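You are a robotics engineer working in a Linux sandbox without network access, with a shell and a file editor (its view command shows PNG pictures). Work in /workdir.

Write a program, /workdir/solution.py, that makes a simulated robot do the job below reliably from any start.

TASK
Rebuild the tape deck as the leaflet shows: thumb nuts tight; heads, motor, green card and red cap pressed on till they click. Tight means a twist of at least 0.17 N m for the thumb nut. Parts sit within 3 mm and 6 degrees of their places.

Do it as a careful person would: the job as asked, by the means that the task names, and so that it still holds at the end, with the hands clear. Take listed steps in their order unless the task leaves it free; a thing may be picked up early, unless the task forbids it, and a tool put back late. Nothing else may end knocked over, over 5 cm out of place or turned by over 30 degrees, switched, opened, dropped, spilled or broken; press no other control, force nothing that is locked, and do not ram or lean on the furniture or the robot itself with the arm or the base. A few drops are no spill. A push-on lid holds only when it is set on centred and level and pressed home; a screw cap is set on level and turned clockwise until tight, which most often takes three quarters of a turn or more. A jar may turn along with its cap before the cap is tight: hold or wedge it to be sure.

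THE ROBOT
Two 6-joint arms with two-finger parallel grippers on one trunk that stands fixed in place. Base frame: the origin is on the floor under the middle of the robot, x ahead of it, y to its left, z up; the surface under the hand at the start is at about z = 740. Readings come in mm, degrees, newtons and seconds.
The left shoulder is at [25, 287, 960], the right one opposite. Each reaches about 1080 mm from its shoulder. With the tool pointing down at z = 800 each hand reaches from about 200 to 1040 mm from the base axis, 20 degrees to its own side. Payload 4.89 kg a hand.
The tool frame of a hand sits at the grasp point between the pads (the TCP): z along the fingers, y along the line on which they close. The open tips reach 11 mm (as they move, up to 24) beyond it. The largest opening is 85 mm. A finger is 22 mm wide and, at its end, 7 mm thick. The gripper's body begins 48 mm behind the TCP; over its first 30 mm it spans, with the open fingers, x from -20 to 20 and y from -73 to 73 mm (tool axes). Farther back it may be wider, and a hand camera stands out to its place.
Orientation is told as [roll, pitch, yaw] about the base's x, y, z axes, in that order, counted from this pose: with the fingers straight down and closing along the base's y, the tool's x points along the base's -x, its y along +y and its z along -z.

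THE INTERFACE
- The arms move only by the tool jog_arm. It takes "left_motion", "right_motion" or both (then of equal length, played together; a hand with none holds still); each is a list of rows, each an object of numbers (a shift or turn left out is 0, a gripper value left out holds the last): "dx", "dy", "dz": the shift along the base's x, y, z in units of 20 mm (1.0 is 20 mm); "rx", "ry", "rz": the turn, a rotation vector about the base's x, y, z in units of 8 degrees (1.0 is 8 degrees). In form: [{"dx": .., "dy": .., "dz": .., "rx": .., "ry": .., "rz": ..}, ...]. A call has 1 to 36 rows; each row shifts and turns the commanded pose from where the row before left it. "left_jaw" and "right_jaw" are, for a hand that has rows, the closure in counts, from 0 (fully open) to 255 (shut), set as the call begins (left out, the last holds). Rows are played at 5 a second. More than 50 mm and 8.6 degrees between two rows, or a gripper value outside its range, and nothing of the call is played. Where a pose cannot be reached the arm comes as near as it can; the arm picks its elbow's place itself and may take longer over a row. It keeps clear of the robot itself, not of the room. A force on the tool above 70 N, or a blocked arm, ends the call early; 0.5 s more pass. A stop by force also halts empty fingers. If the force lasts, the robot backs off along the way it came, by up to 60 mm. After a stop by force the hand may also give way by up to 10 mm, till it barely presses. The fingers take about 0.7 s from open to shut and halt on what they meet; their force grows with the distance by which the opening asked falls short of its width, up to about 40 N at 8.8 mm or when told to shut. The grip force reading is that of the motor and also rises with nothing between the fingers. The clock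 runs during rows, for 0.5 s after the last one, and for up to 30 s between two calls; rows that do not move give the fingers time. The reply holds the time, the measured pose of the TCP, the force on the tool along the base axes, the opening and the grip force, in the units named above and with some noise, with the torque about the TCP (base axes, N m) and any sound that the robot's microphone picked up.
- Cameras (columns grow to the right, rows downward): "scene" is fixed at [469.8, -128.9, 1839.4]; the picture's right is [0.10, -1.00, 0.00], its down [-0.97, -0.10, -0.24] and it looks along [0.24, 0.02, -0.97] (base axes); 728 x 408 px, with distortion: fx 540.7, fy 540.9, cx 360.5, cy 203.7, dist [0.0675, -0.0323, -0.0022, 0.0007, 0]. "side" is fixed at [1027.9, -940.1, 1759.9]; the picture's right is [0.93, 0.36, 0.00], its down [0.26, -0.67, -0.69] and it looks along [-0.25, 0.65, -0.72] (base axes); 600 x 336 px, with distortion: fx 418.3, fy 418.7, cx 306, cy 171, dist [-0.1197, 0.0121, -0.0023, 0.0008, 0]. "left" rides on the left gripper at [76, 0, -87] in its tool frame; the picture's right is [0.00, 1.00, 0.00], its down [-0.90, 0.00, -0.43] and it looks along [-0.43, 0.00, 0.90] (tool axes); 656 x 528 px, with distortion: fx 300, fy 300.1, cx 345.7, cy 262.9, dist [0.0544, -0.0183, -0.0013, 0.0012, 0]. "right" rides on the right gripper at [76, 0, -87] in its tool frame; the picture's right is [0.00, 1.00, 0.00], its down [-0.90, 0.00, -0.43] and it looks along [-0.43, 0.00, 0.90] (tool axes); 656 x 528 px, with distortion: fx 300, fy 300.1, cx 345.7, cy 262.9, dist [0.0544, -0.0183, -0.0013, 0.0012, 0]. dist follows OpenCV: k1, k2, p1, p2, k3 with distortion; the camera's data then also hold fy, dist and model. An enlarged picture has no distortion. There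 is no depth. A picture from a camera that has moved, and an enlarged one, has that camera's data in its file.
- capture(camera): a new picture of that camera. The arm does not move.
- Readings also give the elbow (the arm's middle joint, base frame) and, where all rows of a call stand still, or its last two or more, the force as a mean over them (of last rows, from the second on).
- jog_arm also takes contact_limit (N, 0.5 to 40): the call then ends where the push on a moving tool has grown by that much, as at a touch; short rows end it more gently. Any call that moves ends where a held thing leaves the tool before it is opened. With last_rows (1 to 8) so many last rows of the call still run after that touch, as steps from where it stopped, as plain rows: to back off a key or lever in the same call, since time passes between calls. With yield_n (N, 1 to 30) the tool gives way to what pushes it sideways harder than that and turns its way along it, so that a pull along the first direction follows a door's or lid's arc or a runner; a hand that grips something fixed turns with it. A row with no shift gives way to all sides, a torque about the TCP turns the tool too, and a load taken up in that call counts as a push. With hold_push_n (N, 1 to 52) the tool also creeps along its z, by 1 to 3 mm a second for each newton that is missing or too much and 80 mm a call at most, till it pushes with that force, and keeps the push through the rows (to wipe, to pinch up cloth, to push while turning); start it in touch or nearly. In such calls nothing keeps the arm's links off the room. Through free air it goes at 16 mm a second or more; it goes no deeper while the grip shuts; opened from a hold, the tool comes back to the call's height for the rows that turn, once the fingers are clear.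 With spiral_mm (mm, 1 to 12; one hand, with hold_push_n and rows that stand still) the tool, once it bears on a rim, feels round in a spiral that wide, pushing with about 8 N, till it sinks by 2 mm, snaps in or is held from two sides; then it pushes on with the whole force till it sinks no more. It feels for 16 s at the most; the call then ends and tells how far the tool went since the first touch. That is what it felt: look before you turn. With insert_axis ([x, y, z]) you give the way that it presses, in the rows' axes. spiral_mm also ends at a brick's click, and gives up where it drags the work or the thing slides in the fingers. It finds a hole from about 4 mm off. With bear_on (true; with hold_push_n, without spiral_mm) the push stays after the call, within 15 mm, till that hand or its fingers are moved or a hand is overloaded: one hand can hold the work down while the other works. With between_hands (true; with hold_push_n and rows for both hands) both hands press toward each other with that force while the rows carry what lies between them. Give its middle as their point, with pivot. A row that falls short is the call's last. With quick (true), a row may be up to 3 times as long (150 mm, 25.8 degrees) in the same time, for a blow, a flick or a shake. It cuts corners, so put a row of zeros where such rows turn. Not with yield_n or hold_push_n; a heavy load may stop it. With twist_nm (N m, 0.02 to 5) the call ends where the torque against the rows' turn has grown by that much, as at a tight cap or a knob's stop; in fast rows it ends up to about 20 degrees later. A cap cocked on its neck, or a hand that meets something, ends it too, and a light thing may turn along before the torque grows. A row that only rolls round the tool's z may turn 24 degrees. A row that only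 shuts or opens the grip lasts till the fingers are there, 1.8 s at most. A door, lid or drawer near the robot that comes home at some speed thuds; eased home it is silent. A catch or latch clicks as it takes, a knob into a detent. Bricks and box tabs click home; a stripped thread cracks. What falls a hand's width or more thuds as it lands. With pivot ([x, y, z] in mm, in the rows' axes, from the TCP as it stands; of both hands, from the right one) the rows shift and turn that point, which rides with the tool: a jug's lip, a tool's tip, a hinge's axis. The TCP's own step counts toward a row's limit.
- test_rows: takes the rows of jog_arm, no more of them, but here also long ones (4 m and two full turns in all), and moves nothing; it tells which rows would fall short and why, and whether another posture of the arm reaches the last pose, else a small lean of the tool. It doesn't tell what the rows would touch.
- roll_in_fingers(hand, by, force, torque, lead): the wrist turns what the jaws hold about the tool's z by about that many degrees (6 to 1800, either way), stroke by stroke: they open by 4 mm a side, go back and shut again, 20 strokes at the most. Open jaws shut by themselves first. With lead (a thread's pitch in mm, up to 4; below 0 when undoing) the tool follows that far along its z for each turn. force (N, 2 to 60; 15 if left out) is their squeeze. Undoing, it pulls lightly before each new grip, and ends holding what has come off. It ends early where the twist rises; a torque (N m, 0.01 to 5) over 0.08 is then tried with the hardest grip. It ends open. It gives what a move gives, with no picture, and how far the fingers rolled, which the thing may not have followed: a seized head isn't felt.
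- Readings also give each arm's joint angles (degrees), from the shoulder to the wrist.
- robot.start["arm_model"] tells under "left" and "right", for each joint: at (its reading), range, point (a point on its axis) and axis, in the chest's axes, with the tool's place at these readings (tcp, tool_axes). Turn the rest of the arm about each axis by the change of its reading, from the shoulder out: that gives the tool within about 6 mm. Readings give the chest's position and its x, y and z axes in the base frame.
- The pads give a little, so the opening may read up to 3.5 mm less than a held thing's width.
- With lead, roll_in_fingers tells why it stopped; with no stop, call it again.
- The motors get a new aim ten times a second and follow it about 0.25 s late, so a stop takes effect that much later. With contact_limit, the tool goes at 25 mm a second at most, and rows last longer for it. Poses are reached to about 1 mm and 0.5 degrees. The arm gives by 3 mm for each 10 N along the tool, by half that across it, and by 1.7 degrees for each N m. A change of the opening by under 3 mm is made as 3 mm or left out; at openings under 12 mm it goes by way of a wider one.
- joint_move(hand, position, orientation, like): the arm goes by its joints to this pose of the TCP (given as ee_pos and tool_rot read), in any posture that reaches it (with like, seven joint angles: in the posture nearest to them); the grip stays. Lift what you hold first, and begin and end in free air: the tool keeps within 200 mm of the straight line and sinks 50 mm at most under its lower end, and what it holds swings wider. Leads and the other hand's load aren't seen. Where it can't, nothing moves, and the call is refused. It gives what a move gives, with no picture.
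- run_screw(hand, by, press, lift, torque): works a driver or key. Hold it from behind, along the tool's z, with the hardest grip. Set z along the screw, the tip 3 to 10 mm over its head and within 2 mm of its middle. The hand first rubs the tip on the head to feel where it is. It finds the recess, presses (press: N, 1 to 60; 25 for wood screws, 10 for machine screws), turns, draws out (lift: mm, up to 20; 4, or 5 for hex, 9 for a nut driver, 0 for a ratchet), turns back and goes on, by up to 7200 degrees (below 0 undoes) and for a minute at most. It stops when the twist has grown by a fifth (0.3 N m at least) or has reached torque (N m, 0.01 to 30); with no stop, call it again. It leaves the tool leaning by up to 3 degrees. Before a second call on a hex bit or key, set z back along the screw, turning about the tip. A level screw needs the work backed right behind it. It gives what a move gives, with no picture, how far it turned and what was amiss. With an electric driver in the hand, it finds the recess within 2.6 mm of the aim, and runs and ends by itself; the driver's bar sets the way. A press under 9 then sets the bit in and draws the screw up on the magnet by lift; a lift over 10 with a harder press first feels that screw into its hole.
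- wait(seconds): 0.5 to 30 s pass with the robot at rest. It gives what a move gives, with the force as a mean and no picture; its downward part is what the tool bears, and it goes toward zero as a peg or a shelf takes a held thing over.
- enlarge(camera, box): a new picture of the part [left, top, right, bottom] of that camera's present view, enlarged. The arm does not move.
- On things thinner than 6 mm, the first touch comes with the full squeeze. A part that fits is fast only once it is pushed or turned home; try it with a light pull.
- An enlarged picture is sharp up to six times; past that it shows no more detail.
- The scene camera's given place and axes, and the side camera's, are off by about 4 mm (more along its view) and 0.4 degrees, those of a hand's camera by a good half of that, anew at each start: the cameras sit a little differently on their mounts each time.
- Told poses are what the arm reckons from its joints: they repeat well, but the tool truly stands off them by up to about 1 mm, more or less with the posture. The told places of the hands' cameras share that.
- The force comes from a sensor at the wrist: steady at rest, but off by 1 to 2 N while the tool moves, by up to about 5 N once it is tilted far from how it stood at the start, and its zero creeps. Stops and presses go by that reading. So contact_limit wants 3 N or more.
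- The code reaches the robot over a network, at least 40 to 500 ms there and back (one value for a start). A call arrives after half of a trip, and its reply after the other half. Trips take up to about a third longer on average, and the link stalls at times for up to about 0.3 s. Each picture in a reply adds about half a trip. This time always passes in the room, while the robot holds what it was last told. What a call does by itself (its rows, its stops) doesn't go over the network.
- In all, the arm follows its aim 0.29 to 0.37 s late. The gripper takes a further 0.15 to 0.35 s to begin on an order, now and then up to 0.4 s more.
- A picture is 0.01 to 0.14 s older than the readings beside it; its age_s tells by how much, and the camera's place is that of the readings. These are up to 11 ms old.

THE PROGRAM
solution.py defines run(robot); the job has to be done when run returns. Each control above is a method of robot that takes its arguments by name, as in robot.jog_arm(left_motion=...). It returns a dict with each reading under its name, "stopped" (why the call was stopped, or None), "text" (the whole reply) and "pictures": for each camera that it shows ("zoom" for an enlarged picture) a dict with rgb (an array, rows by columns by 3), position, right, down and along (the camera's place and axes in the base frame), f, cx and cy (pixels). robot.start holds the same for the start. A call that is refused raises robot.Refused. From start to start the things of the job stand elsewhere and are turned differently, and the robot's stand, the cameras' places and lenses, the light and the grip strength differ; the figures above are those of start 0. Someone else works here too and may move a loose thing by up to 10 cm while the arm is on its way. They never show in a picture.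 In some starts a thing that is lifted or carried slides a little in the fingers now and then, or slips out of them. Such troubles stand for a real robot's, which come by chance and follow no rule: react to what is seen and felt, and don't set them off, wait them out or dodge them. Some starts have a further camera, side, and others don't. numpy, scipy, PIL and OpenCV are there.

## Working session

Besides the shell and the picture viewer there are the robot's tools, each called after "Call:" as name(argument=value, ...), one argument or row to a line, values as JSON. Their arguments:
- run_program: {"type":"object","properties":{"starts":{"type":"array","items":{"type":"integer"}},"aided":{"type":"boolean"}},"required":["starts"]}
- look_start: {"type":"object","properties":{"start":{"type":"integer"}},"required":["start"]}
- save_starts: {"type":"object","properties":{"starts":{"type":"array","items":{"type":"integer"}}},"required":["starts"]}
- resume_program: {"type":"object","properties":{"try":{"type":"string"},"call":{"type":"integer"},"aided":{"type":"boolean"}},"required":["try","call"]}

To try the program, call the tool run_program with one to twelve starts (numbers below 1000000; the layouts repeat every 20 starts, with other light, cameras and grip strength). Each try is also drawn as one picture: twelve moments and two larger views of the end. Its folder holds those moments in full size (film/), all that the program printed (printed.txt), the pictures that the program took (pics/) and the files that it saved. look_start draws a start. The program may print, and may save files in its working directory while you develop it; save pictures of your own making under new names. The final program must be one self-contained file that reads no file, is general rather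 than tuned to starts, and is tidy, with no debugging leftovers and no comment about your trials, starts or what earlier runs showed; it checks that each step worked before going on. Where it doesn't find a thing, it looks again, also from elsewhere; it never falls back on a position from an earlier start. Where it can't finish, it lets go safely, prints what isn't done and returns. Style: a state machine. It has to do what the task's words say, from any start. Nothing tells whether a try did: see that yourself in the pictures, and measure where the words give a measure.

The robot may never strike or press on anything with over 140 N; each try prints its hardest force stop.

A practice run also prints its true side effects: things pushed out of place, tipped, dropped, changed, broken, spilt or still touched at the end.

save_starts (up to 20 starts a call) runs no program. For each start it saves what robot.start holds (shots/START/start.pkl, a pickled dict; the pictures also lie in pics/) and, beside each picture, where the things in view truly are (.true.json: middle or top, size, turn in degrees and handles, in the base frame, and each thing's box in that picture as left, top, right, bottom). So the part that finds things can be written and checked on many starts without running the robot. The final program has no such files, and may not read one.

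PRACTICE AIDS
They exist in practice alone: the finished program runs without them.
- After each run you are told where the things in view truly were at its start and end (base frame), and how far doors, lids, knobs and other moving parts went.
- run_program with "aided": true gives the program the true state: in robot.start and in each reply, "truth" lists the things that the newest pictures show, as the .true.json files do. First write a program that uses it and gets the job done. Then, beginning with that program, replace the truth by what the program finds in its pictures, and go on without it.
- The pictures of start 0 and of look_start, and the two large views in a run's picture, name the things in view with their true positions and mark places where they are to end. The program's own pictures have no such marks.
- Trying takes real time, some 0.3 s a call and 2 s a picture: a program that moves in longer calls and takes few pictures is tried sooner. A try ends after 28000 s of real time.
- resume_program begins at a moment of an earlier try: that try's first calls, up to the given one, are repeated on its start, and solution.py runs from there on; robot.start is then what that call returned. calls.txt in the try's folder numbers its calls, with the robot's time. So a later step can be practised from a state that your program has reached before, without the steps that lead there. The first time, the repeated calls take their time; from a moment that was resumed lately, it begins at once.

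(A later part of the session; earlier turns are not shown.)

```bash
cd /workdir && cat src/50_arm.py src/60_plan.py src/65_hunt.py
```

```text
# ---------------------------------------------------------------- the arms

JAW_OPENINGS = (0, 8.8, 18.4, 31.3, 45.2, 58.5, 72.4, 85.3)
JAW_COUNTS = (255, 230, 200, 160, 120, 80, 40, 0)
OPEN = 85.0
LONGEST_STRETCH = 815.0


class Link:
    """The robot, and what it has read last."""

    def __init__(self, robot):
        self.robot = robot
        self.readings = dict(robot.start)
        self.clicked = False

    def call(self, control, **arguments):
        try:
            reply = getattr(self.robot, control)(**arguments)
        except self.robot.Refused as refusal:
            raise Trouble(f"{control} was refused: {refusal}") from None
        self.readings.update(reply)
        self.clicked |= any(line.startswith("heard") and ("snap" in line or "click" in line)
                            for line in reply["text"].splitlines())
        return reply


@dataclass
class Posture:
    """The arm's elbow and wrist joints, how far it is stretched and how far its hand is twisted."""
    joints: np.ndarray
    stretch: float
    azimuth: float
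    twist: float


class Arm:
    def __init__(self, link, name):
        self.link, self.name = link, name
        self.side = 1 if name == "left" else -1
        self.base = np.array([60.0, 420.0 * self.side, 960.0])
        self.lens = link.readings["pictures"][name]
        self.hue = table_hue(self.lens["rgb"])
        camera = shift(*self.lens["position"])
        camera[:3, :3] = np.array([self.lens[axis] for axis in ("right", "down", "along")]).T
        camera[:3, :3] = Rotation.from_matrix(camera[:3, :3]).as_matrix()
        self.mount = inverse(self.pose) @ camera
        self.parking = tool_pose((420, 650 * self.side, 1080), 0)

    def reading(self, name):
        return self.link.readings[f"{self.name}_{name}"]

    @property
    def pose(self):
        pose = shift(*self.reading("ee_pos"))
        pose[:3, :3] = Rotation.from_euler("xyz", self.reading("tool_rot"), degrees=True).as_matrix()
        return pose @ FINGERS_DOWN

    @property
    def opening(self):
        return self.reading("opening")

    def posture(self, pose):
        """How the arm stands when the tool has this pose, if it can."""
        along = pose[:3, 2]
        wrist = pose[:3, 3] - 242 * along
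        away = distance(wrist, self.base)
        if away < 250:
            return None
        azimuth = np.radians(heading(wrist - self.base)) + self.side * np.arcsin(134 / away)
        ahead, aside = turn("z", np.degrees(azimuth))[:3, :2].T
        outward = np.cross(along, aside)
        outward /= np.linalg.norm(outward)
        inner = wrist - 100 * outward + 127 * self.side * aside
        out, up = (inner - self.base) @ ahead, inner[2] - self.base[2]
        stretch = float(np.hypot(out, up))
        twist = np.degrees(np.arctan2(np.cross(outward, pose[:3, 0]) @ along, -outward @ pose[:3, 0]))
        if not 200 < stretch < LONGEST_STRETCH or abs(twist) > 170 or abs(along @ aside) > 0.9:
            return None
        rise = np.arctan2(up, out) + np.arccos((stretch ** 2 + 425 ** 2 - 392 ** 2) / (850 * stretch))
        elbow = self.base + 425 * (np.cos(rise) * ahead + np.sin(rise) * UP)
        joints = np.array([elbow, inner, wrist - 100 * outward, wrist + 15 * outward])
        return Posture(joints, stretch, float(np.degrees(azimuth)), float(twist))

    def _attitude(self, pose):
        """The tool's lean, and its yaw as counted without passing the wrist's stop."""
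        lean = lean_of(-pose[:3, 2])
        facing = heading(pose[:3, 3] - 242 * pose[:3, 2] - self.base) + 12 * self.side
        return lean, facing + wrap(heading(-(spin(-lean) @ pose)[:3, 0]) - facing)

    def line(self, start, goal, pace=40.0):
        """The poses of the rows that lead straight from one pose to another."""
        (lean, yaw), (last_lean, last_yaw) = self._attitude(start), self._attitude(goal)
        run, tip = goal[:3, 3] - start[:3, 3], last_lean - lean
        count = int(max(np.linalg.norm(run) / pace, (np.linalg.norm(tip) + abs(last_yaw - yaw)) / 8)) + 1
        return [placed(spin(lean + share * tip) @ turn("z", yaw + share * (last_yaw - yaw)) @ FINGERS_DOWN,
                       start[:3, 3] + share * run) for share in np.arange(1, count + 1) / count]

    def jog(self, rows, **options):
        return self.link.call("jog_arm", **{f"{self.name}_motion": rows}, **options)

    def play(self, poses, **options):
        """Goes through the poses and comes to rest; returns why it was stopped, if it was."""
        rows = []
        for start, end in zip([self.pose, *poses], poses):
            step = *(end[:3, 3] - start[:3, 3]) / 20, *rotation_between(start, end) / 8
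            rows.append(dict(zip(("dx", "dy", "dz", "rx", "ry", "rz"), map(float, step))))
        rows.append({})
        for first in range(0, len(rows), 36):
            stopped = self.jog(rows[first:first + 36], **options)["stopped"]
            if stopped:
                return stopped
        return None

    def follow(self, poses, **options):
        """Goes a way on which nothing is expected to be met."""
        stopped = self.play(poses, **options)
        if stopped:
            raise Trouble(f"the {self.name} arm was {stopped}")

    def move(self, goal, pace=40.0, **options):
        self.follow(self.line(self.pose, goal, pace), **options)

    def settle(self, goal):
        """Corrects what is left of the way to the goal; the arm ignores steps of under a millimetre."""
        for _ in range(2):
            if (distance(self.pose[:3, 3], goal[:3, 3]) > 0.35
                    or np.linalg.norm(rotation_between(self.pose, goal)) > 0.4):
                self.play([raised(goal, 4), goal])

    def press(self, force, wiggle=0.0):
        """Pushes along the tool, going twice round a circle of this radius. Under a push the arm
        gives outwards; that, and any force from the side, is made up for."""
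        felt, inward = np.array(self.reading("wrist_force")), heading(self.base - self.pose[:3, 3])
        centre = 0.15 * felt[:2] + 0.045 * (force - felt[2]) * turn("z", inward)[:2, 0]
        circle = [centre + wiggle * turn("z", inward + angle)[:2, 0] for angle in range(0, 720, 60) if wiggle]
        steps = np.diff([0 * centre, *circle, centre], axis=0) / 20
        rows = [{"dx": float(dx), "dy": float(dy)} for dx, dy in steps]
        self.jog([{}] * 3 + rows + [{}] * max(2, 6 - len(rows)), hold_push_n=force)

    def jaws(self, opening):
        """The option of a move that sets the fingers to this opening."""
        return {f"{self.name}_jaw": int(round(np.interp(opening, JAW_OPENINGS, JAW_COUNTS)))}

    def set_fingers(self, opening):
        self.jog([{}, {}], **self.jaws(opening))

    def enlarge(self, box):
        picture = self.link.call("enlarge", camera=self.name, box=[int(side) for side in box])
        return View(picture["pictures"]["zoom"], self.pose, self.mount, self.opening, self.hue)

    def look_at(self, points):
        """An enlarged view that holds the points, as far as the camera sees them."""
        local = apply(inverse(self.pose @ self.mount), points)
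        flat = local[:, :2] / np.maximum(local[:, 2:], 20)
        size = np.array(self.lens["rgb"].shape[1::-1])
        bulge = 1 + self.lens["dist"][0] * np.minimum((flat ** 2).sum(1, keepdims=True), 1)
        pixels = np.clip(flat * bulge * self.lens["f"] + (self.lens["cx"], self.lens["cy"]), 0, size)
        half = size / 2 * np.clip((np.ptp(pixels, axis=0) / size).max(), 1 / 6, 0.95)
        middle = np.clip((pixels.min(0) + pixels.max(0)) / 2, half, size - half)
        return self.enlarge([*(middle - half), *(middle + half)])

# ---------------------------------------------------------------- planning

HOVER = 95.0
STEEPEST = 66.0         # of the tool's lean
SHORT = 20.0            # the cap is too small to be turned right onto a rest; so far short it is let go
SWINGS = (0, *(sign * swing for swing in range(15, 70, 10) for sign in (1, -1)))
# Where the fingers have no room: how far to each side of the part they open, and how far the
# hand keeps aside and back.
GRIPS = [(gap, aside, back) for back in (0, 4) for aside in (0, 7, -7) for gap in (6.0, 3.5)]
BALL = np.array([direction / np.linalg.norm(direction) for direction in np.array(
    np.meshgrid(*[(-2, -1, 0, 1, 2)] * 2, (-2, -1, 0))).reshape(3, -1).T if np.abs(direction).max() == 2])


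def surface(box, step):
    """Points all over a box."""
    spans = [np.linspace(low, high, int((high - low) / step) + 2) for low, high in np.reshape(box, (3, 2))]
    points = np.array(np.meshgrid(*spans)).reshape(3, -1).T
    return points[((points == points.min(0)) | (points == points.max(0))).any(1)]


@cache
def hand_points(opening):
    """Points all over the hand and its camera, in the tool's frame."""
    boxes = [*gripper_boxes(opening), (62, 97, -20, 20, -117, -81), (-55, -31, -16, 16, -122, -80)]
    body = [(40 * np.cos(angle), 40 * np.sin(angle), z)
            for angle in np.arange(24) * np.pi / 12 for z in range(-95, -240, -12)]
    return np.vstack([body, *(surface(box, 4 if box[5] > 0 else 7) for box in boxes)])


class Space:
    """How high things stand at each cell of the table, for telling where a hand has room."""

    def __init__(self, obstacles):
        self.heights = np.full(GRID_SIZE, TABLE, np.float32)
        solids = [apply(pose, solid) for shape, pose in obstacles for solid in shape.solids]
        for solid in sorted(solids, key=lambda solid: solid[:, 2].max()):
            cv2.fillConvexPoly(self.heights, cv2.convexHull(cells(solid)), float(solid[:, 2].max()))
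        self.tight, self.wide = (cv2.dilate(self.heights, disc(margin)) for margin in (2, 7))

    def clearances(self, points):
        """How far the points are above the things, these being widened a little and a good deal."""
        at = on_grid(points)
        return (points[:, 2] - self.tight[at]).min(), (points[:, 2] - self.wide[at]).min()

    def room(self, arm, pose, opening, load=np.zeros((0, 3))):
        """The arm's posture and the clearances of arm, hand and load, or None if out of reach."""
        posture = arm.posture(pose)
        if posture is None:
            return None
        elbow, inner = posture.joints[:2]
        joints = np.vstack([posture.joints, *(inner + share * (elbow - inner) for share in (0.15, 0.3, 0.5))])
        limbs = (joints[:, None] + 52 * BALL).reshape(-1, 3)
        return posture, *self.clearances(np.vstack([apply(pose, hand_points(int(opening))), apply(pose, load), limbs]))

    def cost(self, arm, pose, opening, rise=HOVER):
        """How awkward it is to come down to this pose; infinite if that cannot be done."""
        above = arm.posture(raised(pose, rise))
        room = above and self.room(arm, pose, opening)
        if not room or room[1] < 0.7:
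            return np.inf
        posture, _, wide = room
        return (2 * (wide < 0.7) + max(0, max(posture.stretch, above.stretch) - 770) / 20
                + abs(posture.twist) / 300 + max(0, abs(posture.twist) - 140) / 15)

    def route(self, arm, goal, opening, load=np.zeros((0, 3))):
        """The rows of a free way from where the tool is to the goal."""
        start = arm.pose
        for rise in (0, 30, 70, 120, 200):
            height = max(start[2, 3], goal[2, 3]) + rise
            first, last = (raised(pose, height - pose[2, 3]) for pose in (start, goal))
            for back in (0, 120, 250):
                corners = [start, *(shift(*(back * (arm.base - pose[:3, 3]) * (1, 1, 0)
                                            / distance(arm.base, pose[:3, 3]))) @ pose for pose in (first, last)), goal]
                legs = [leg for leg in zip(corners, corners[1:]) if not np.allclose(*leg, atol=0.01)]
                rooms = (self.room(arm, pose, opening, load) for leg in legs for pose in arm.line(*leg, 12))
                if all(room and room[2] > 6 for room in rooms):
                    return [pose for leg in legs for pose in arm.line(*leg)]
        raise Trouble(f"the {arm.name} arm has no free way")


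def grasp(kind, tool, *poses):
    """The pose, in a part's frame, at which a tool that is turned so holds the part, and the width
    between the pads. The fingertips keep off the floor in each of the part's given poses."""
    across, closing, along = tool[:3, :3].T
    width = 2 * kind.waist if abs(closing[2]) > 0.5 else kind.widths[-1 if abs(closing[1]) > 0.5 else 0]
    middle, overturned = kind.waist, any(pose[2, 2] < 0.3 for pose in poses)
    if kind.wheel and overturned:
        _, _, radius, _, thickness = kind.shape.cylinders[0]
        width, middle = 2 * radius + 1, thickness / 2
    if not (kind.rests or overturned) or all(pose[2, 2] > 0.9 for pose in poses):
        slope = abs(across[2])
        edge = np.clip(2.5 / max(slope, 1e-6), 4, 11)
        tip = (kind.hold + edge * slope) * UP + (11 - edge) * across * np.sign(across[2])
    else:
        tip, ups = middle * UP + 6 * along, np.array([pose[2, :3] for pose in poses])
        lifts = (kind.shape.outline @ ups.T).min(0) + 1.5 + 11 * np.abs(ups @ across) - ups @ tip
        tip += np.linalg.lstsq(ups, np.maximum(lifts, 0), rcond=0.3)[0]
    return placed(tool, tip - fingertip(width) * along), width


def sidewise(kind, swings):
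    """The tool's turns, in a part's frame, for closing on its sides, swung so far from its axis."""
    return [tool_pose((0, 0, 0), angle, swing) for angle in range(0, 360, 15 if kind.round else 90) for swing in swings]


ENDWISE = [turn("z", angle) @ turn("x", side) @ FINGERS_DOWN for angle in range(0, 360, 15) for side in (90, -90)]


@dataclass
class Plan:
    """An arm takes a thing with the tool at pick, and sets it down with the tool at put."""
    cost: float
    arm: Arm
    thing: Thing
    width: float
    opening: float
    pick: np.ndarray
    put: np.ndarray = None
    mounts: bool = False


class Planner:
    """Finds how a loose thing gets to its place: at once, or by way of a free spot on the table."""

    def __init__(self, scene, arms, thing, step):
        self.scene, self.arms, self.thing, self.step = scene, arms, thing, step
        self.space = Space(scene.fixtures() + placements(other for other in scene.loose if other is not thing))
        self.seats = [seat for arm in arms for seat in self._seats(arm)]

    def _seats(self, arm):
        """The ways in which this arm can hold the part at its place."""
        kind, place = self.step.kind, self.scene.deck @ shift(*self.step.place)
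        for tool in sidewise(kind, [0]):
            tool, width = grasp(kind, tool)
            tool = tool @ shift(kind.off_centre, 0, 0)
            cost = self.space.cost(arm, place @ tool, width + 6, self.step.hover)
            if cost < np.inf and width < 70:
                yield Plan(cost, arm, self.thing, width, width + 6, place @ tool)

    def picks(self, arm, pose, tools, grips, rest=STANDING):
        """The ways in which this arm can take the part from that pose to that rest, the best first."""
        kind, picks = self.thing.kind, []
        for tool in tools:
            tool, width = grasp(kind, tool, pose, rest)
            tool = pose @ tool @ shift(kind.off_centre, 0, 0)
            lean, slope = lean_in(tool), abs(tool[2, 1])
            if lean > STEEPEST or width > 70 or not arm.posture(tool):
                continue
            turning = np.linalg.norm(rotation_between(arm.pose, tool)) / 200
            for gap, aside, back in grips:
                pick = tool @ shift(aside, 0, -back)
                cost = self.space.cost(arm, pick, width + 2 * gap) if 20 * slope < gap else np.inf
                if cost < np.inf:
                    cost += 6 - gap + abs(aside) / 2 + back + 15 * slope + turning + (lean / 30) ** 2
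                    picks.append(Plan(cost, arm, self.thing, width, width + 2 * gap, pick))
                    break
        return sorted(picks, key=lambda pick: pick.cost)

    def direct(self, pose):
        tools = sidewise(self.thing.kind, [0])
        plans = [replace(pick, cost=pick.cost + seat.cost + distance(arm.pose[:3, 3], pose[:3, 3]) / 500,
                         put=seat.pick, mounts=True)
                 for arm in {seat.arm for seat in self.seats} for pick in self.picks(arm, pose, tools, GRIPS[:2])
                 for seat in self.seats if seat.arm is arm and seat.width == pick.width]
        return min(plans, key=lambda plan: plan.cost, default=None)

    def _spots(self):
        """Free spots on the table, those least out of the way first."""
        free = (self.space.heights <= TABLE) & self.scene.table
        room = cv2.distanceTransform(free.astype(np.uint8), cv2.DIST_L2, 5)[::25, ::25]
        room -= self.thing.kind.shape.radius
        spots = np.argwhere(room > 22) * 25 + GRID_CORNER
        place = apply(self.scene.deck, self.step.place)
        ways = sum(np.linalg.norm(spots - end[:2], axis=1) for end in (self.thing.middle, place))
        costs = ways / 300 + np.maximum(0, 50 - room[room > 22]) / 15
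        return [(costs[i], spots[i]) for i in np.argsort(costs)]

    def _ways(self, pose, tools, grips, rests):
        """The best picks, each with the part's pose in the hand, that turn the thing onto one of these rests."""
        kind, ways = self.thing.kind, {}
        for arm, tool, rest in product(self.arms, tools, rests):
            if kind.round:
                rest = rest @ turn("z", -90 - heading(tool[:3, 2]))
            lean = lean_in(rest @ tool)
            for pick in self.picks(arm, pose, [tool], grips, rest) if lean < STEEPEST else ():
                held, cost = inverse(pick.pick) @ pose, pick.cost + (lean / 30) ** 2
                hand = apply(kind.resting(rest, (0, 0), 0) @ inverse(held), hand_points(int(pick.width + 10)))
                key = arm, *np.round((rest @ tool)[2, :3], 1), round(rest[2, 2])
                if hand[:, 2].min() > TABLE + 0.7 and (key not in ways or cost < ways[key][0].cost):
                    ways[key] = replace(pick, cost=cost), held, rest
        return sorted(ways.values(), key=lambda way: way[0].cost)[:10]

    def _by_table(self, ways, onward=None):
        """The best plan that sets the thing down in one of these ways, at a spot from which onward
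        finds a next move."""
        best = None
        for detour, spot in self._spots() if ways else ():
            if best and detour + ways[0][0].cost + 0.5 > best.cost:
                break
            plans = []
            for (pick, held, rest), yaw in product(ways, range(0, 360, 30)):
                goal = self.thing.kind.resting(rest, spot, yaw)
                put = goal @ inverse(held)
                cost = pick.cost + detour + self.space.cost(pick.arm, put, pick.width + 10)
                plans.append((replace(pick, cost=cost, put=put), goal))
            for plan, goal in sorted(plans, key=lambda entry: entry[0].cost)[:8]:
                if plan.cost < (best.cost if best else np.inf) and (not onward or onward(goal)):
                    best = plan
        return best

    def stand_up(self, pose):
        """A move that leaves the thing upright. The cap, which is small, and an overturned wheel
        cannot be turned that far; they are set on their edge, so that they tip the rest of the way."""
        kind = self.thing.kind
        if kind is CAP and pose[2, 2] < 0.9:
            return self._by_table(self._ways(pose, sidewise(kind, (-85, 85)), GRIPS, [turn("x", SHORT)]))
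        for tilt in (45, 53, 61, 68) if kind.wheel and pose[2, 2] < 0.3 else ():
            swings = [sign * (tilt + lean) for lean in (45, 49, 53) for sign in (1, -1)]
            plan = self._by_table(self._ways(pose, sidewise(kind, swings), GRIPS[:2], [turn("x", tilt)]))
            if plan:
                return plan
        return self._by_table(self._ways(pose, sidewise(kind, SWINGS), GRIPS, [STANDING]), self.direct)

    def lay_down(self, pose):
        """A move that leaves the thing lying where it can be stood up."""
        kind = self.thing.kind
        if kind is CAP and pose[2, 2] < -0.9:
            return self._by_table(self._ways(pose, sidewise(kind, (-175, 175)), GRIPS, [turn("x", 90 + SHORT)]))
        if kind.wheel:
            return self._by_table(self._ways(pose, sidewise(kind, range(120, 241, 10)), GRIPS, [turn("x", 180)]))
        rests = [rest @ turn("z", half) for rest in kind.rests for half in ((0,) if kind.round else (0, 180))]
        ways = self._ways(pose, sidewise(kind, range(-150, 151, 10)) + ENDWISE, GRIPS, rests)
        return self._by_table(ways, lambda goal: self._ways(goal, sidewise(kind, (-45, 45)), GRIPS[:1], [STANDING]))

    def plan(self):
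        """The next move of the thing, or None if no hand can take it where it lies."""
        pose = self.thing.pose
        return (self.thing.standing and self.direct(pose)) or self.stand_up(pose) or self.lay_down(pose)


# ---------------------------------------------------------------- finding a part that has fallen

def attitudes(kind):
    """Turns of which one comes near any way in which such a part may lie."""
    if kind is BAR:
        return [turn("z", yaw) @ turn("y", pitch) @ turn("x", roll)
                for yaw, pitch, roll in product(range(0, 180, 3), range(-16, 17, 8), (0, 90))]
    either_way_up = kind in (PINCH_ROLLER, GUIDE_ROLLER)
    return [turn("z", yaw) @ turn("x", tilt) @ turn("z", roll) for tilt in range(0, 91 if either_way_up else 181, 18)
            for yaw in np.linspace(0, 360, max(1, round(20 * np.sin(np.radians(tilt)))), endpoint=False)
            for roll in ([0] if kind.round else range(0, 180, 20))]


def lattice(centre, reach, step, floors, ceilings):
    """Points round the centre whose heights lie between those of two grids."""
    points = np.mgrid[-reach:reach:step, -reach:reach:step, 4:70:2 * step].reshape(3, -1).T + (*centre[:2], TABLE)
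    at = on_grid(points)
    return points[(floors[at] + 3 < points[:, 2]) & (points[:, 2] < ceilings[at])]


def evidence(views, kind, pose, others):
    """How well the pictures bear out such a part there: by its edges, by its colour, and by no
    table showing through it."""
    scores = []
    for view in views:
        body = view.silhouette((kind.shape, pose))
        colour, solid = (mask[body].sum() / max(body.sum(), 1) for mask in (view.coloured_like(kind), view.foreign))
        tolerance = max(0.5, 1.2 / view.per_mm(apply(pose, kind.shape.middle)))
        scores.append(np.sqrt(min(1.0, colour) * solid) * support([view], kind.shape, pose, others, tolerance))
    return float(np.mean(scores))


def hunt(views, kind, spot, reach, others):
    """The likeliest such part within reach of the spot, however it lies and whatever it lies on."""
    shape, guesses = kind.shape, []
    floors = cv2.morphologyEx(Space(others).heights, cv2.MORPH_OPEN, disc(4))
    props = Space([(other, pose) for other, pose in others if other is not LEAFLET]).heights
    ceilings = cv2.dilate(props, np.ones((int(2 * shape.radius),) * 2)) + min(shape.radius, 30) + 3

    def clear(pose):
        outline = apply(pose, shape.outline)
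        return (outline[:, 2] > floors[on_grid(outline)] - 3).mean()

    points = lattice(spot, reach, 3, floors, ceilings)
    votes = np.mean([view.colouring(kind, points) for view in views], 0)
    while len(votes) and votes.max() > 0.4:
        centre = points[votes.argmax()]
        votes[np.abs(points - centre)[:, :2].max(1) < 21] = 0
        middles = lattice(centre, 24, max(1.0, shape.radius / 16), floors, ceilings)
        colour = np.sqrt(np.mean([view.colouring(kind, middles) for view in views], 0))
        middles, colour = middles[colour > 0.6], colour[colour > 0.6]
        for attitude in attitudes(kind) if len(middles) else ():
            pose = placed(attitude, middles[colour.argmax()]) @ shift(*-shape.middle)
            scores = colour * np.mean([view.resemblance(shape, pose, middles) for view in views], 0)
            pose = placed(attitude, middles[scores.argmax()]) @ shift(*-shape.middle)
            guesses.append((scores.max() * clear(pose), pose))
    poses = [fit(views, shape, pose, (5, 5, 5, 15, 15, 15), others=others, reaches=(3, 2, 2, 1.4, 1, 1, 0.7))
             for _, pose in sorted(guesses, key=lambda guess: -guess[0])[:30]]
    things = [Thing(kind, pose, evidence(views, kind, pose, others) * clear(pose)) for pose in poses
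              if apply(pose, shape.outline)[:, 2].min() > TABLE - 3.5]
    trace("hunt", views, kind, spot, reach, others, things)
    best = max(things, key=lambda thing: thing.likeness * (1.06 if thing.upright else 1), default=None)
    if best and best.upright and abs(best.pose[2, 3] - TABLE) < 5:
        pose = fit(views, shape, kind.resting(STANDING, best.middle, heading(best.pose[:3, 0])), LEVEL, others=others)
        if evidence(views, kind, pose, others) > 0.75 * best.likeness:
            best.pose = pose
    return best if best and best.likeness > 0.35 else None
```

```bash
cd /workdir && sed -n 1,270p src/70_job.py
```

```text
# ---------------------------------------------------------------- the job

SURVEY = ((500, 330, 0), (780, 330, 0), (790, 420, 20), (690, 40, 0), (500, 40, 0))
SURVEY_HEIGHT = 1080
SURVEY_BOXES = ((0, 0, 370, 298), (286, 0, 656, 298))
SETBACKS = 10           # allowed for one step
TIGHT = 0.17            # N m
PITCH = 1.0             # of the nuts' thread


def around(point, reach):
    return point + reach * np.array([[1, 1, 0], [1, -1, 0], [-1, 1, 0], [-1, -1, 0]])


class Job:
    """The state machine. Each state is a method that returns the next one; trouble in any state
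    leads to recover."""

    def __init__(self, robot):
        self.link = Link(robot)
        self.arms = [Arm(self.link, name) for name in HANDS]
        self.scene = None
        self.todo = list(STEPS)
        self.plan = None
        self.held = None        # the held part's pose in the tool's frame
        self.seat = None        # the tool's pose when it set the part on its pin
        self.tight = False      # whether the nut on that pin has stood the twist
        self.leads = []         # (spot, reach) pairs where a missing part may be
        self.fallen = set()     # the kinds of which a part has fallen, and so may lie any way
        self.moves = 0          # of this step's part from one spot of the table to another
        self.setbacks = []

    def run(self):
        state = self.survey
        while state:
            trace("state", self, state)
            try:
                state = state()
            except Trouble as trouble:
                trace("trouble", self, trouble)
                self.setbacks.append(str(trouble))
                state = self.recover if len(self.setbacks) < SETBACKS else self.give_up

    @property
    def step(self):
        return self.todo[0]

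    @property
    def arm(self):
        return self.plan.arm

    # ------------------------------------------------------------ getting about and looking

    def space(self):
        return Space(self.scene.fixtures() + placements(self.scene.loose) if self.scene else [])

    def travel(self, arm, goal, opening=None):
        """Takes the tool to the goal by a free way, with the other arm out of the way."""
        space = self.space()
        for other in self.arms:
            if other is not arm and distance(other.pose[:3, 3], other.parking[:3, 3]) > 20:
                other.follow(space.route(other, other.parking, other.opening))
        load = np.zeros((0, 3)) if self.held is None else apply(self.held, self.step.kind.shape.outline)
        way = space.route(arm, goal, max(arm.opening, opening or 0), load)
        arm.follow(way, **(arm.jaws(opening) if opening else {}))

    def look_down(self, spot, reach, arms, twist=0, slant=0):
        """A view of all within reach of the spot, as nearly from that side and at that slant as a
        hand gets."""
        spot, space, options = np.array([*spot[:2], min(spot[2], TABLE + 40)]), self.space(), []
        for arm, lean, aside in product(arms, (0, -15, 15, -30, 30, 45), (0, 40, -40, 140, -140)):
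            pose = tool_pose(spot, heading(spot - arm.base) + twist + aside, lean) @ shift(0, 0, -100 - reach)
            room = space.room(arm, pose, OPEN)
            if room and room[2] > 20:
                options.append((abs(lean - slant) + max(lean - slant, 0) + abs(aside) / 10
                                + distance(arm.pose[:3, 3], spot) / 50, arm, pose))
        if not options:
            raise Trouble("no camera gets over the spot")
        _, arm, pose = min(options, key=lambda option: option[0])
        self.travel(arm, pose, OPEN if self.held is None else None)
        return arm.look_at(around(spot, reach))

    def look_round(self, spot, reach, arms, slant=0):
        return [self.look_down(spot, reach, arms, twist, slant) for twist in (0, 110, -110)]

    def calibrate(self, arm):
        middle, space, views = self.scene.deck[:3, 3], self.space(), []
        for twist, height in ((0, 150), (90, 260), (150, 150), (-90, 260), (-150, 150)):
            pose = tool_pose(middle + height * UP, heading(middle - arm.base) + 10 * arm.side + twist)
            nearer = (arm.base - middle) * (1, 1, 0) / distance(arm.base, middle)
            for back in range(0, 160, 20):
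                room = space.room(arm, shift(*back * nearer) @ pose, OPEN)
                if room and room[2] > 20 and room[0].stretch < 800:
                    self.travel(arm, shift(*back * nearer) @ pose)
                    views.append(arm.look_at(apply(self.scene.deck, DECK.outline)))
                    break
        arm.mount, self.scene.deck = calibrate(views, arm.mount, self.scene.deck)
        trace("calibrated", self, arm, views)

    def candidates(self):
        return [thing for thing in self.scene.loose if thing.kind is self.step.kind]

    def hunt(self, views, spot, reach):
        """Adds the step's part to the loose things, if the views show one more near the spot."""
        scene, kind = self.scene, self.step.kind
        sure = [thing for thing in scene.loose if thing.likeness > 0.6 or thing.kind is kind]
        found = hunt(views, kind, spot, reach, scene.fixtures() + placements(sure))
        if found:
            scene.loose = [thing for thing in scene.loose if thing in sure
                           or distance(thing.middle, found.middle) > kind.shape.radius + 10] + [found]
            self.fallen.add(kind)
        return found

    def plan_for(self, thing):
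        """Plans the thing's next move; tells whether there is one."""
        plan = Planner(self.scene, self.arms, thing, self.step).plan()
        if not plan and len(self.setbacks) > 1:
            self.scene.loose = [other for other in self.scene.loose if other.kind in KINDS]
            plan = Planner(self.scene, self.arms, thing, self.step).plan()
        self.plan = plan or self.plan
        return plan is not None

    # ------------------------------------------------------------ the part in the hand

    def gripping(self):
        return -3.5 < self.arm.opening - self.plan.width < 2

    def measure_held(self, view, lifted=True):
        """Finds how the part sits between the pads. While it rests on the table its height is
        known; once it is lifted, it either stays as it was or has slid down or tipped."""
        shape, pose = self.step.kind.shape, view.tool @ self.held
        axes = placed(turn("z", heading(view.tool[:3, 1]) - 90), apply(pose, shape.middle))

        def tried(level, down, tip, spread):
            found = fit([view], shape, twisted(axes, (level, 0, -down, 0, tip, 0)) @ pose, spread, axes)
            moved, turned = apply(found, shape.middle) - axes[:3, 3], rotation_between(pose, found)
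            doubt = np.linalg.norm(moved) / 100 + np.linalg.norm(turned) / 200 + (moved[2] > 0.5)
            return support([view], shape, found) - doubt, found

        if lifted:
            score, same = tried(0, 0, 0, (0.1, 0.3, 0.03, 0.03, 0.03, 0.1))
            guesses = [(score + 0.06, same)] + [tried(0, down, tip, (0.1, 0.3, 3, 0.03, 2, 0.1))
                                                for down in (0, 3, 6, 9) for tip in range(-24, 25, 8)]
        else:
            levels = [0] if self.step.kind is BAR else range(-12, 13, 3)
            guesses = [tried(level, 0, 0, (3, 1, 0.05, 0.1, 0.1, 0.5)) for level in levels]
        before = self.held
        self.held = inverse(view.tool) @ max(guesses, key=lambda guess: guess[0])[1]
        trace("held", self, view, before)

    def look_at_held(self, lifted=True):
        shape = self.step.kind.shape
        middle = apply(self.arm.pose @ self.held, shape.middle)
        self.measure_held(self.arm.look_at(around(middle, shape.radius + 5)), lifted)

    def sight(self):
        """Measures the held part and the deck under it in one picture; tells whether the deck
        is about where it was."""
        arm, step = self.arm, self.step
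        part = step.kind.shape, arm.pose @ self.held
        view = arm.look_at(np.vstack([around(apply(self.scene.deck, step.place), 45), apply(part[1], part[0].outline)]))
        if not self.gripping():
            raise Trouble(f"the {step.kind.name} slipped")
        self.measure_held(view)
        before = self.scene.deck
        found = self.scene.refit_deck(view, [part])
        trace("deck", self, view, before)
        return found

    def seated(self):
        """The tool's pose that puts the held part at its place."""
        step, tool = self.step, self.plan.put
        tool = spin(-lean_of((tool @ self.held)[:3, 2])) @ tool
        if not step.kind.round:
            skew = heading(self.scene.deck[:3, 0]) - heading((tool @ self.held)[:3, 0])
            tool = turn("z", wrap(2 * skew) / 2) @ tool
        return shift(*(apply(self.scene.deck, step.place) - (tool @ self.held)[:3, 3])) @ tool

    def gap(self):
        """How far the held part is above its place."""
        return (self.arm.pose @ self.held)[2, 3] - apply(self.scene.deck, self.step.place)[2]

    def above(self, height):
        """Whether the part is still held, has not clicked, and is so far above its place."""
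        return self.gripping() and not self.link.clicked and self.gap() > height

    def held_straight(self):
        return self.held[2, 2] < -np.cos(np.radians(4))

    def let_go(self, height):
        """Opens the fingers a little and takes the tool straight up to this height."""
        arm = self.arm
        if arm.reading("grip_force") > 5:
            arm.set_fingers(arm.opening + 8)
        self.held = None
        arm.move(raised(arm.pose, max(0, height - arm.pose[2, 3])), 20)

    def take_back(self):
        """Makes the plan end where it began, on the table."""
        self.plan = replace(self.plan, put=self.plan.pick, mounts=False)
        return self.set_aside

    def rise_in(self, view):
        """How far above its place the view shows the step's part; None if it is not on its pin."""
        step, scene = self.step, self.scene
        before = scene.deck
        scene.refit_deck(view, [(step.kind.shape, scene.deck @ shift(*step.place))])
        trace("deck", self, view, before)
        return scene.rise(view, step)

    # ------------------------------------------------------------ states: finding

    def survey(self):
        """Looks over the whole table with both hands."""
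        views = {arm: [] for arm in self.arms}
        for arm, (x, y, lean) in product(self.arms, SURVEY):
            self.travel(arm, tool_pose((x, y * arm.side, SURVEY_HEIGHT), 0, lean), OPEN)
            views[arm] += [arm.enlarge(box) for box in SURVEY_BOXES]
        every = [view for arm in self.arms for view in views[arm]]
        if self.scene:
            self.scene.deck = self.scene.find_deck(every)
        else:
            self.scene = Scene(every)
            for arm in reversed(self.arms):
                self.calibrate(arm)
                for view in views[arm]:
                    view.mount_on(arm.mount)
        self.scene.loose = []
        self.scene.notice(every)
        self.leads = [(apply(self.scene.leaflet, (-20, aside, 0)), 130) for aside in (-130, 130)]
        self.leads.append((self.scene.deck[:3, 3], 170))
        self.leads += [(thing.middle, 50) for thing in sorted(self.scene.loose, key=lambda thing: -thing.likeness)
                       if thing.likeness < 0.75]
        trace("scene", self, every)
        return self.choose

    def choose(self):
        """Picks the part for the next step and plans its move."""
        if not self.todo:
            return self.finish
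        place, things = apply(self.scene.deck, self.step.place), self.candidates()
        if things and self.step.kind in self.fallen:
            return self.inspect
        for thing in sorted(things, key=lambda thing: distance(thing.middle, place) - 1000 * thing.likeness):
            if self.plan_for(thing):
                return self.approach
        return self.search

    def search(self):
        """Follows the next lead to a missing part: on the bare table first, and then on the deck
        and against other things. When there is no lead, it surveys anew."""
        kind = self.step.kind
        if not self.leads:
            raise Trouble(f"there is no {kind.name} that a hand can take")
        spot, reach = self.leads.pop()
        view = self.look_down(spot, reach + 30, self.arms)
        self.scene.notice([view], spot, reach)
        trace("scene", self, [view])
        if len(self.candidates()) < sum(step.kind is kind for step in self.todo):
            self.hunt(self.look_round(spot, reach + 10, self.arms, 15), spot, reach)
        return self.choose

    def inspect(self):
        """Finds from three sides how the last found part of a kind that has fallen lies."""
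        thing = self.candidates()[-1]
        views = self.look_round(thing.middle, thing.kind.shape.radius + 25, self.arms, 15)
        self.scene.loose.remove(thing)
        found = self.hunt(views, thing.middle, 21)
        if not found:
```

```bash
cd /workdir && sed -n 271,540p src/70_job.py; cat tmp/exp_slip.py; cat tmp/exp_flip.py; cat g.sh f.sh
```

```text
            raise Trouble(f"the {thing.kind.name} is not where it seemed to be")
        if not self.plan_for(found):
            raise Trouble(f"no hand can take the {thing.kind.name} where it lies")
        return self.pick

    def approach(self):
        """Goes over the part and makes sure of it from close by."""
        thing, arm = self.plan.thing, self.arm
        self.travel(arm, raised(self.plan.pick, HOVER), OPEN)
        view = arm.look_at(around(thing.middle, thing.kind.shape.radius + 35))
        self.scene.loose.remove(thing)
        self.scene.notice([view], thing.middle, 30)
        trace("scene", self, [view])
        for found in self.scene.loose:
            if found.kind is thing.kind and distance(found.middle, thing.middle) < 30:
                return self.pick if self.plan_for(found) else self.choose
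        self.leads.append((thing.middle, 130))
        if self.setbacks:
            self.fallen.add(thing.kind)
        raise Trouble(f"the {thing.kind.name} is not where it was seen")

    def find_deck(self):
        """Looks for the deck all round where it stood."""
        self.scene.deck = self.scene.find_deck(self.look_round(self.scene.deck[:3, 3], 200, [self.arm]))
        trace("found deck", self, self.scene.deck[:3, 3])
        return self.aim

    # ------------------------------------------------------------ states: handling

    def pick(self):
        plan, arm = self.plan, self.arm
        trace("plan", self)
        self.travel(arm, raised(plan.pick, HOVER), plan.opening)
        self.scene.loose.remove(plan.thing)
        self.leads.append((plan.thing.middle, 130))
        arm.move(raised(plan.pick, 36))
        arm.move(plan.pick, 5, contact_limit=6)
        arm.jog([{}], **arm.jaws(0))
        trace("read", self, "gripped")
        if not self.gripping():
            raise Trouble(f"the fingers missed the {plan.thing.kind.name}")
        self.leads.pop()
        self.held = inverse(arm.pose) @ plan.thing.pose
        self.look_at_held(lifted=False)
        arm.move(raised(plan.pick, HOVER), 20)
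        trace("read", self, "lifted")
        return self.aim if plan.mounts else self.set_aside

    def set_aside(self):
        """Sets the part down on the table, to take it again in a better way."""
        plan, arm = self.plan, self.arm
        goal = plan.put @ inverse(plan.pick) @ plan.thing.pose
        self.travel(arm, raised(plan.put, HOVER))
        self.look_at_held()
        put = goal @ inverse(self.held)
        arm.move(raised(put, 15), 20)
        arm.play(arm.line(arm.pose, raised(put, -7), 4), contact_limit=4)
        trace("read", self, "put")
        self.scene.loose.append(Thing(self.step.kind, goal, 1.0))
        self.let_go(put[2, 3] + HOVER)
        self.moves += 1
        if self.moves > 3:
            raise Trouble(f"the {self.step.kind.name} does not come to lie well")
        return self.choose

    def aim(self):
        """Brings the part over its place, and then just over its pin, measuring each time."""
        arm, step = self.arm, self.step
        self.travel(arm, raised(self.seated(), step.hover))
        if not self.sight():
            self.setbacks.append("the chassis has moved")
            return self.find_deck if len(self.setbacks) < SETBACKS else self.give_up
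        if self.held_straight():
            arm.move(raised(self.seated(), step.length + 9), 20)
            self.sight()
        return self.lower if self.held_straight() else self.take_back()

    def lower(self):
        """Sets the part on its pin. Where it sticks it is wiggled, and where it bears on the pin's
        end the hand feels round for the hole."""
        arm, step, seat = self.arm, self.step, self.seated()
        entry = raised(seat, step.length + 5)
        arm.move(entry, 20)
        arm.settle(entry)
        trace("seat", self, seat, "entry")
        self.link.clicked = self.tight = False
        arm.play(arm.line(arm.pose, raised(seat, -3.5), 4), contact_limit=8)
        trace("seat", self, seat, "lowered")
        entered = step.length - 1.5 if step.fastening else 2.5
        for last in (False, True):
            for force in (12, 22) if step.fastening == "press" else (8,):
                if self.above(entered):
                    arm.press(force, 1.5)
                    trace("seat", self, seat, "wiggled")
            if self.above(step.length - 1.5) and not last:
                arm.jog([{}, {}], hold_push_n=12, spiral_mm=3)
                trace("seat", self, seat, "spiral")
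                arm.move(placed(seat @ self.held, (arm.pose @ self.held)[:3, 3]) @ inverse(self.held))
                trace("seat", self, seat, "straightened")
        if not self.link.clicked and not self.above(-2.7):
            raise Trouble(f"the {step.kind.name} has missed its pin")
        if self.above(entered + 0.5):
            raise Trouble(f"the {step.kind.name} does not go on")
        if step.fastening == "press":
            return self.press
        self.seat = arm.pose
        return self.screw if step.fastening else self.release

    def press(self):
        """Presses the held part ever harder till it clicks. One that does not is let go only if
        it is seen to be on its pin."""
        arm, step, seat = self.arm, self.step, self.seated()
        for force in (22, 32, 40):
            if self.above(-np.inf):
                arm.press(force)
                trace("seat", self, seat, "pushed")
        if not self.link.clicked:
            rise = self.rise_in(arm.look_at(around(apply(self.scene.deck, step.place), 45)))
            if rise is None or rise > step.length - 1:
                raise Trouble(f"the {step.kind.name} does not go on")
        self.seat = arm.pose
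        return self.release

    def screw(self):
        """Starts the nut on its thread, runs it down till the twist rises, and nips it up."""
        arm, seat = self.arm, self.seated()
        arm.jog([{}] * 3 + [{"rz": -2.0}] * 5 + [{}], hold_push_n=6)
        trace("seat", self, seat, "started")
        self.seat = arm.pose
        twists = [1.45 * TIGHT, 1.45 * TIGHT, 1.2 * TIGHT, 1.2 * TIGHT]
        while twists and self.gap() > -4:
            reply = self.link.call("roll_in_fingers", hand=arm.name, by=1800, torque=1.15 * TIGHT, lead=PITCH)
            trace("seat", self, seat, "rolled")
            if arm.opening < self.plan.width / 2:
                break
            if reply["stopped"]:
                self.tight |= "torque asked" in reply["stopped"]
                arm.jog([{"rz": 1.0}] * 3 + [{}])
                arm.jog([{}], **arm.jaws(0))
                stopped = arm.jog([{"rz": -0.25}] * 12, twist_nm=twists.pop(0))["stopped"]
                trace("seat", self, seat, "nipped")
                if stopped:
                    self.tight = True
                    break
        self.seat = arm.pose
        return self.release

    def release(self):
        trace("prerelease", self)
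        self.let_go(self.seat[2, 3] + self.step.hover)
        return self.check

    def check(self):
        """Looks whether the part sits at its place, in doubt also from another side."""
        step, arm = self.step, self.arm
        middle = apply(self.scene.deck @ shift(*step.place), step.kind.shape.middle)
        reach = max(45, step.kind.shape.radius + 5)
        rise = self.rise_in(arm.look_at(around(middle, reach)))
        if not self.link.clicked and (rise is None or rise > 2.5):
            trace("DOUBT", self, rise)
            rise = self.rise_in(self.look_down(middle, reach + 15, [arm], 90))
        if step.fastening == "press" and not self.link.clicked:
            return self.retake if rise is None else self.push
        if step.fastening == "press" or (rise is not None and rise <= 2.5 and (self.tight or not step.fastening)):
            return self.next_step
        return self.retake

    def push(self):
        """Presses a part home with the shut fingertips on its top."""
        arm, step = self.arm, self.step
        top = apply(self.scene.deck, step.place) + UP * (step.kind.shape.outline[:, 2].max() + fingertip(0))
        top = placed(self.seat, top)
        self.travel(arm, raised(top, step.hover))
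        arm.move(raised(top, 14), 20, **arm.jaws(0))
        arm.play(arm.line(arm.pose, raised(top, -2), 4), contact_limit=6)
        for force in (30, 52):
            if not self.link.clicked:
                arm.jog([{}] * 10, hold_push_n=force)
                trace("seat", self, top, "pushed top")
        arm.move(raised(top, step.hover), 20)
        arm.set_fingers(OPEN)
        rise = self.rise_in(arm.look_at(around(top[:3, 3] - UP * 35, 45)))
        if not self.link.clicked and (rise is None or rise > 1.5):
            raise Trouble(f"the {step.kind.name} does not click")
        return self.next_step

    def retake(self):
        """Takes a part that does not sit right up again from where it was let go."""
        arm, step, seat = self.arm, self.step, self.seat
        self.setbacks.append(f"the {step.kind.name} does not sit right")
        if len(self.setbacks) >= SETBACKS:
            return self.give_up
        self.travel(arm, raised(seat, step.hover), self.plan.width + 8)
        self.seat = None
        self.leads.append((seat[:3, 3], 130))
        self.fallen.add(step.kind)
        arm.move(raised(seat, 20))
        arm.play(arm.line(arm.pose, seat, 5), contact_limit=6)
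        arm.jog([{}], **arm.jaws(0))
        if step.fastening == "screw" and self.gripping():
            for _ in range(3):
                reply = self.link.call("roll_in_fingers", hand=arm.name, by=-1800, torque=0.5, lead=-PITCH)
                trace("seat", self, seat, "undone")
                if self.gripping():
                    break
        if not self.gripping():
            raise Trouble(f"the fingers missed the {step.kind.name}")
        self.leads.pop()
        self.held = inverse(self.plan.pick) @ self.plan.thing.pose
        self.look_at_held(lifted=False)
        arm.move(raised(arm.pose, step.hover), 20)
        return self.aim

    def next_step(self):
        self.scene.mounted.append(self.todo.pop(0))
        self.seat, self.moves, self.leads, self.setbacks = None, 0, [], []
        return self.choose

    # ------------------------------------------------------------ states: ending and mending

    def recover(self):
        """Gets the hands clear, and takes the job up again from what is known."""
        if self.seat is not None:
            return self.release
        if self.held is not None and not self.gripping():
            self.held = None
            self.fallen.add(self.step.kind)
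            self.leads.append((self.arm.pose[:3, 3], 130))
        for arm in self.arms:
            rise = TABLE + 150 - arm.pose[2, 3]
            if self.held is None and arm.reading("grip_force") > 5:
                arm.set_fingers(arm.opening + 8)
            if rise > 0:
                arm.move(raised(arm.pose, rise), 20)
        if self.held is None:
            return self.search if self.leads else self.survey
        if self.plan.mounts:
            return self.aim if len(self.setbacks) % 3 else self.take_back()
        return self.set_aside

    def finish(self):
        for arm in self.arms:
            self.travel(arm, arm.parking, OPEN)
        print("The tape deck is rebuilt.")

    def give_up(self):
        """Sets down what is held, and tells what is not done."""
        with suppress(Trouble):
            if self.held is not None and self.seat is None and self.gripping():
                self.arm.move(raised(self.arm.pose, max(5, TABLE + 150 - self.arm.pose[2, 3])), 20)
                self.take_back()()
        with suppress(Trouble):
            if self.plan:
                self.let_go(TABLE + 150)
        print(f"Stopped, because {self.setbacks[-1]}.")
        print("Not mounted:", ", ".join(step.kind.name for step in self.todo))


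def run(robot):
    Job(robot).run()
import devrun
from devrun import *
def body_for(n,late=0.6,skip=(2,18),always=()):
  def body(job):
    seed=int(abs(job.link.readings['left_ee_pos'][0]*10+job.link.readings['right_ee_pos'][1]*1000));rng=np.random.default_rng(seed)
    job.todo=[s for s in job.todo if STEPS.index(s) not in skip]
    doomed=[job.todo[i] for i in rng.choice(len(job.todo),n,replace=False)]
    doomed=list({*doomed,*(STEPS[i] for i in always)})
    P('doomed',[s.kind.name for s in doomed])
    aim=job.aim
    def aim2():
        if job.step not in doomed: return aim()
        doomed.remove(job.step);arm=job.arm
        goal=raised(job.seated(),job.step.hover)
        space=job.space()
        for other in job.arms:
            if other is not arm and distance(other.pose[:3,3],other.parking[:3,3])>20: other.follow(space.route(other,other.parking,other.opening))
        way=space.route(arm,goal,arm.opening,apply(job.held,job.step.kind.shape.outline))
        k=int(len(way)*(rng.uniform(.5,1) if rng.random()<late else rng.uniform(0,.5)));k=max(0,k-3)
        if k: arm.follow(way[:k])
        arm.play(way[k:k+4],**arm.jaws(arm.opening+14));arm.jog([{}],**arm.jaws(0))
        raise Trouble('DROP at deck %s'%apply(inverse(job.scene.deck),arm.pose[:3,3]).round())
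    aim2.__name__='aim';job.aim=aim2
    give_up=job.give_up
    def go_on():
        give_up();P('GAVE UP',job.step.kind.name)
        job.todo.pop(0);job.seat,job.moves,job.setbacks,job.held,job.leads=None,0,[],None,[]
        return job.choose
    job.give_up=go_on
    job.run()
  return body
import devrun
from devrun import *
def body_for(steps,leans=(-102,)):
  def body(job):
    seed=int(abs(job.link.readings['left_ee_pos'][0]*10+job.link.readings['right_ee_pos'][1]*1000));rng=np.random.default_rng(seed)
    job.todo=[s for s in job.todo if STEPS.index(s) in steps]
    doomed=list(job.todo)
    aim=job.aim
    def aim2():
        if job.step not in doomed: return aim()
        doomed.remove(job.step);arm=job.arm;lean=rng.choice(leans)
        pl=Planner(job.scene,job.arms,job.plan.thing,job.step);space=job.space();best=None
        for c,spot in pl._spots()[:60]:
            for yaw in range(0,360,30):
              for h in (110,120,135,155,180):
                g=tool_pose((*spot,TABLE+h),yaw,lean);r=space.room(arm,g,60)
                if r and r[2]>8:
                    try: way=space.route(arm,g,60,apply(job.held,job.step.kind.shape.outline))
                    except Trouble: continue
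                    if best is None or h+c*10<best[0]: best=(h+c*10,g)
                    break
            if best and best[0]<125+c*10: break
        if not best: P('no flip');return aim()
        g=best[1];job.travel(arm,g);p=(arm.pose@job.held)[:3,3]
        arm.set_fingers(85);job.held=None;job.fallen.add(job.step.kind);job.leads.append((p,130))
        arm.move(raised(arm.pose,80));job.travel(arm,tool_pose(arm.pose[:3,3],0))
        raise Trouble('FLIP at %s'%T(g))
    aim2.__name__='aim';job.aim=aim2
    give_up=job.give_up
    def go_on():
        give_up();P('GAVE UP',job.step.kind.name)
        job.todo.pop(0);job.seat,job.moves,job.setbacks,job.held=None,0,[],None
        return job.choose
    job.give_up=go_on
    job.run()
  return body
# g run kindpattern : troubles, hunts and plans of the steps whose name matches
awk -v k="$2" '/^==/{on=($0 ~ k); match($0,/call [0-9]+/); c=substr($0,RSTART+5,RLENGTH-5)} on && /TROUBLE|GAVE|hunt|plan|== survey|DOUBT|held/ {print c, $0}' runs/$1/log.txt | sed -e 's/ open [0-9.]* grip.*//' | grep -v -E "${4:-held}" | cut -c1-${3:-150}
f () 
{ 
    sh lg.sh $1 400 | sed -e 's/stopped in row [0-9]* ([a-z]* hand): //; s/; the commanded pose.*trip//; s/; the commanded pose[^[]*/ /; s/the [a-z]* tool went since the first touch/went/; s/open [0-9.]* grip [0-9]* //; s/ real=.*//' | awk -v a="$2" -v b="$3" '/^==/{match($0,/call [0-9]+/);c=substr($0,RSTART+5,RLENGTH-5)+0} c>=a&&c<=b' | grep -v -E '^== (choose|release|check|recover)|lifted' | cut -c1-${4:-190}
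}
```

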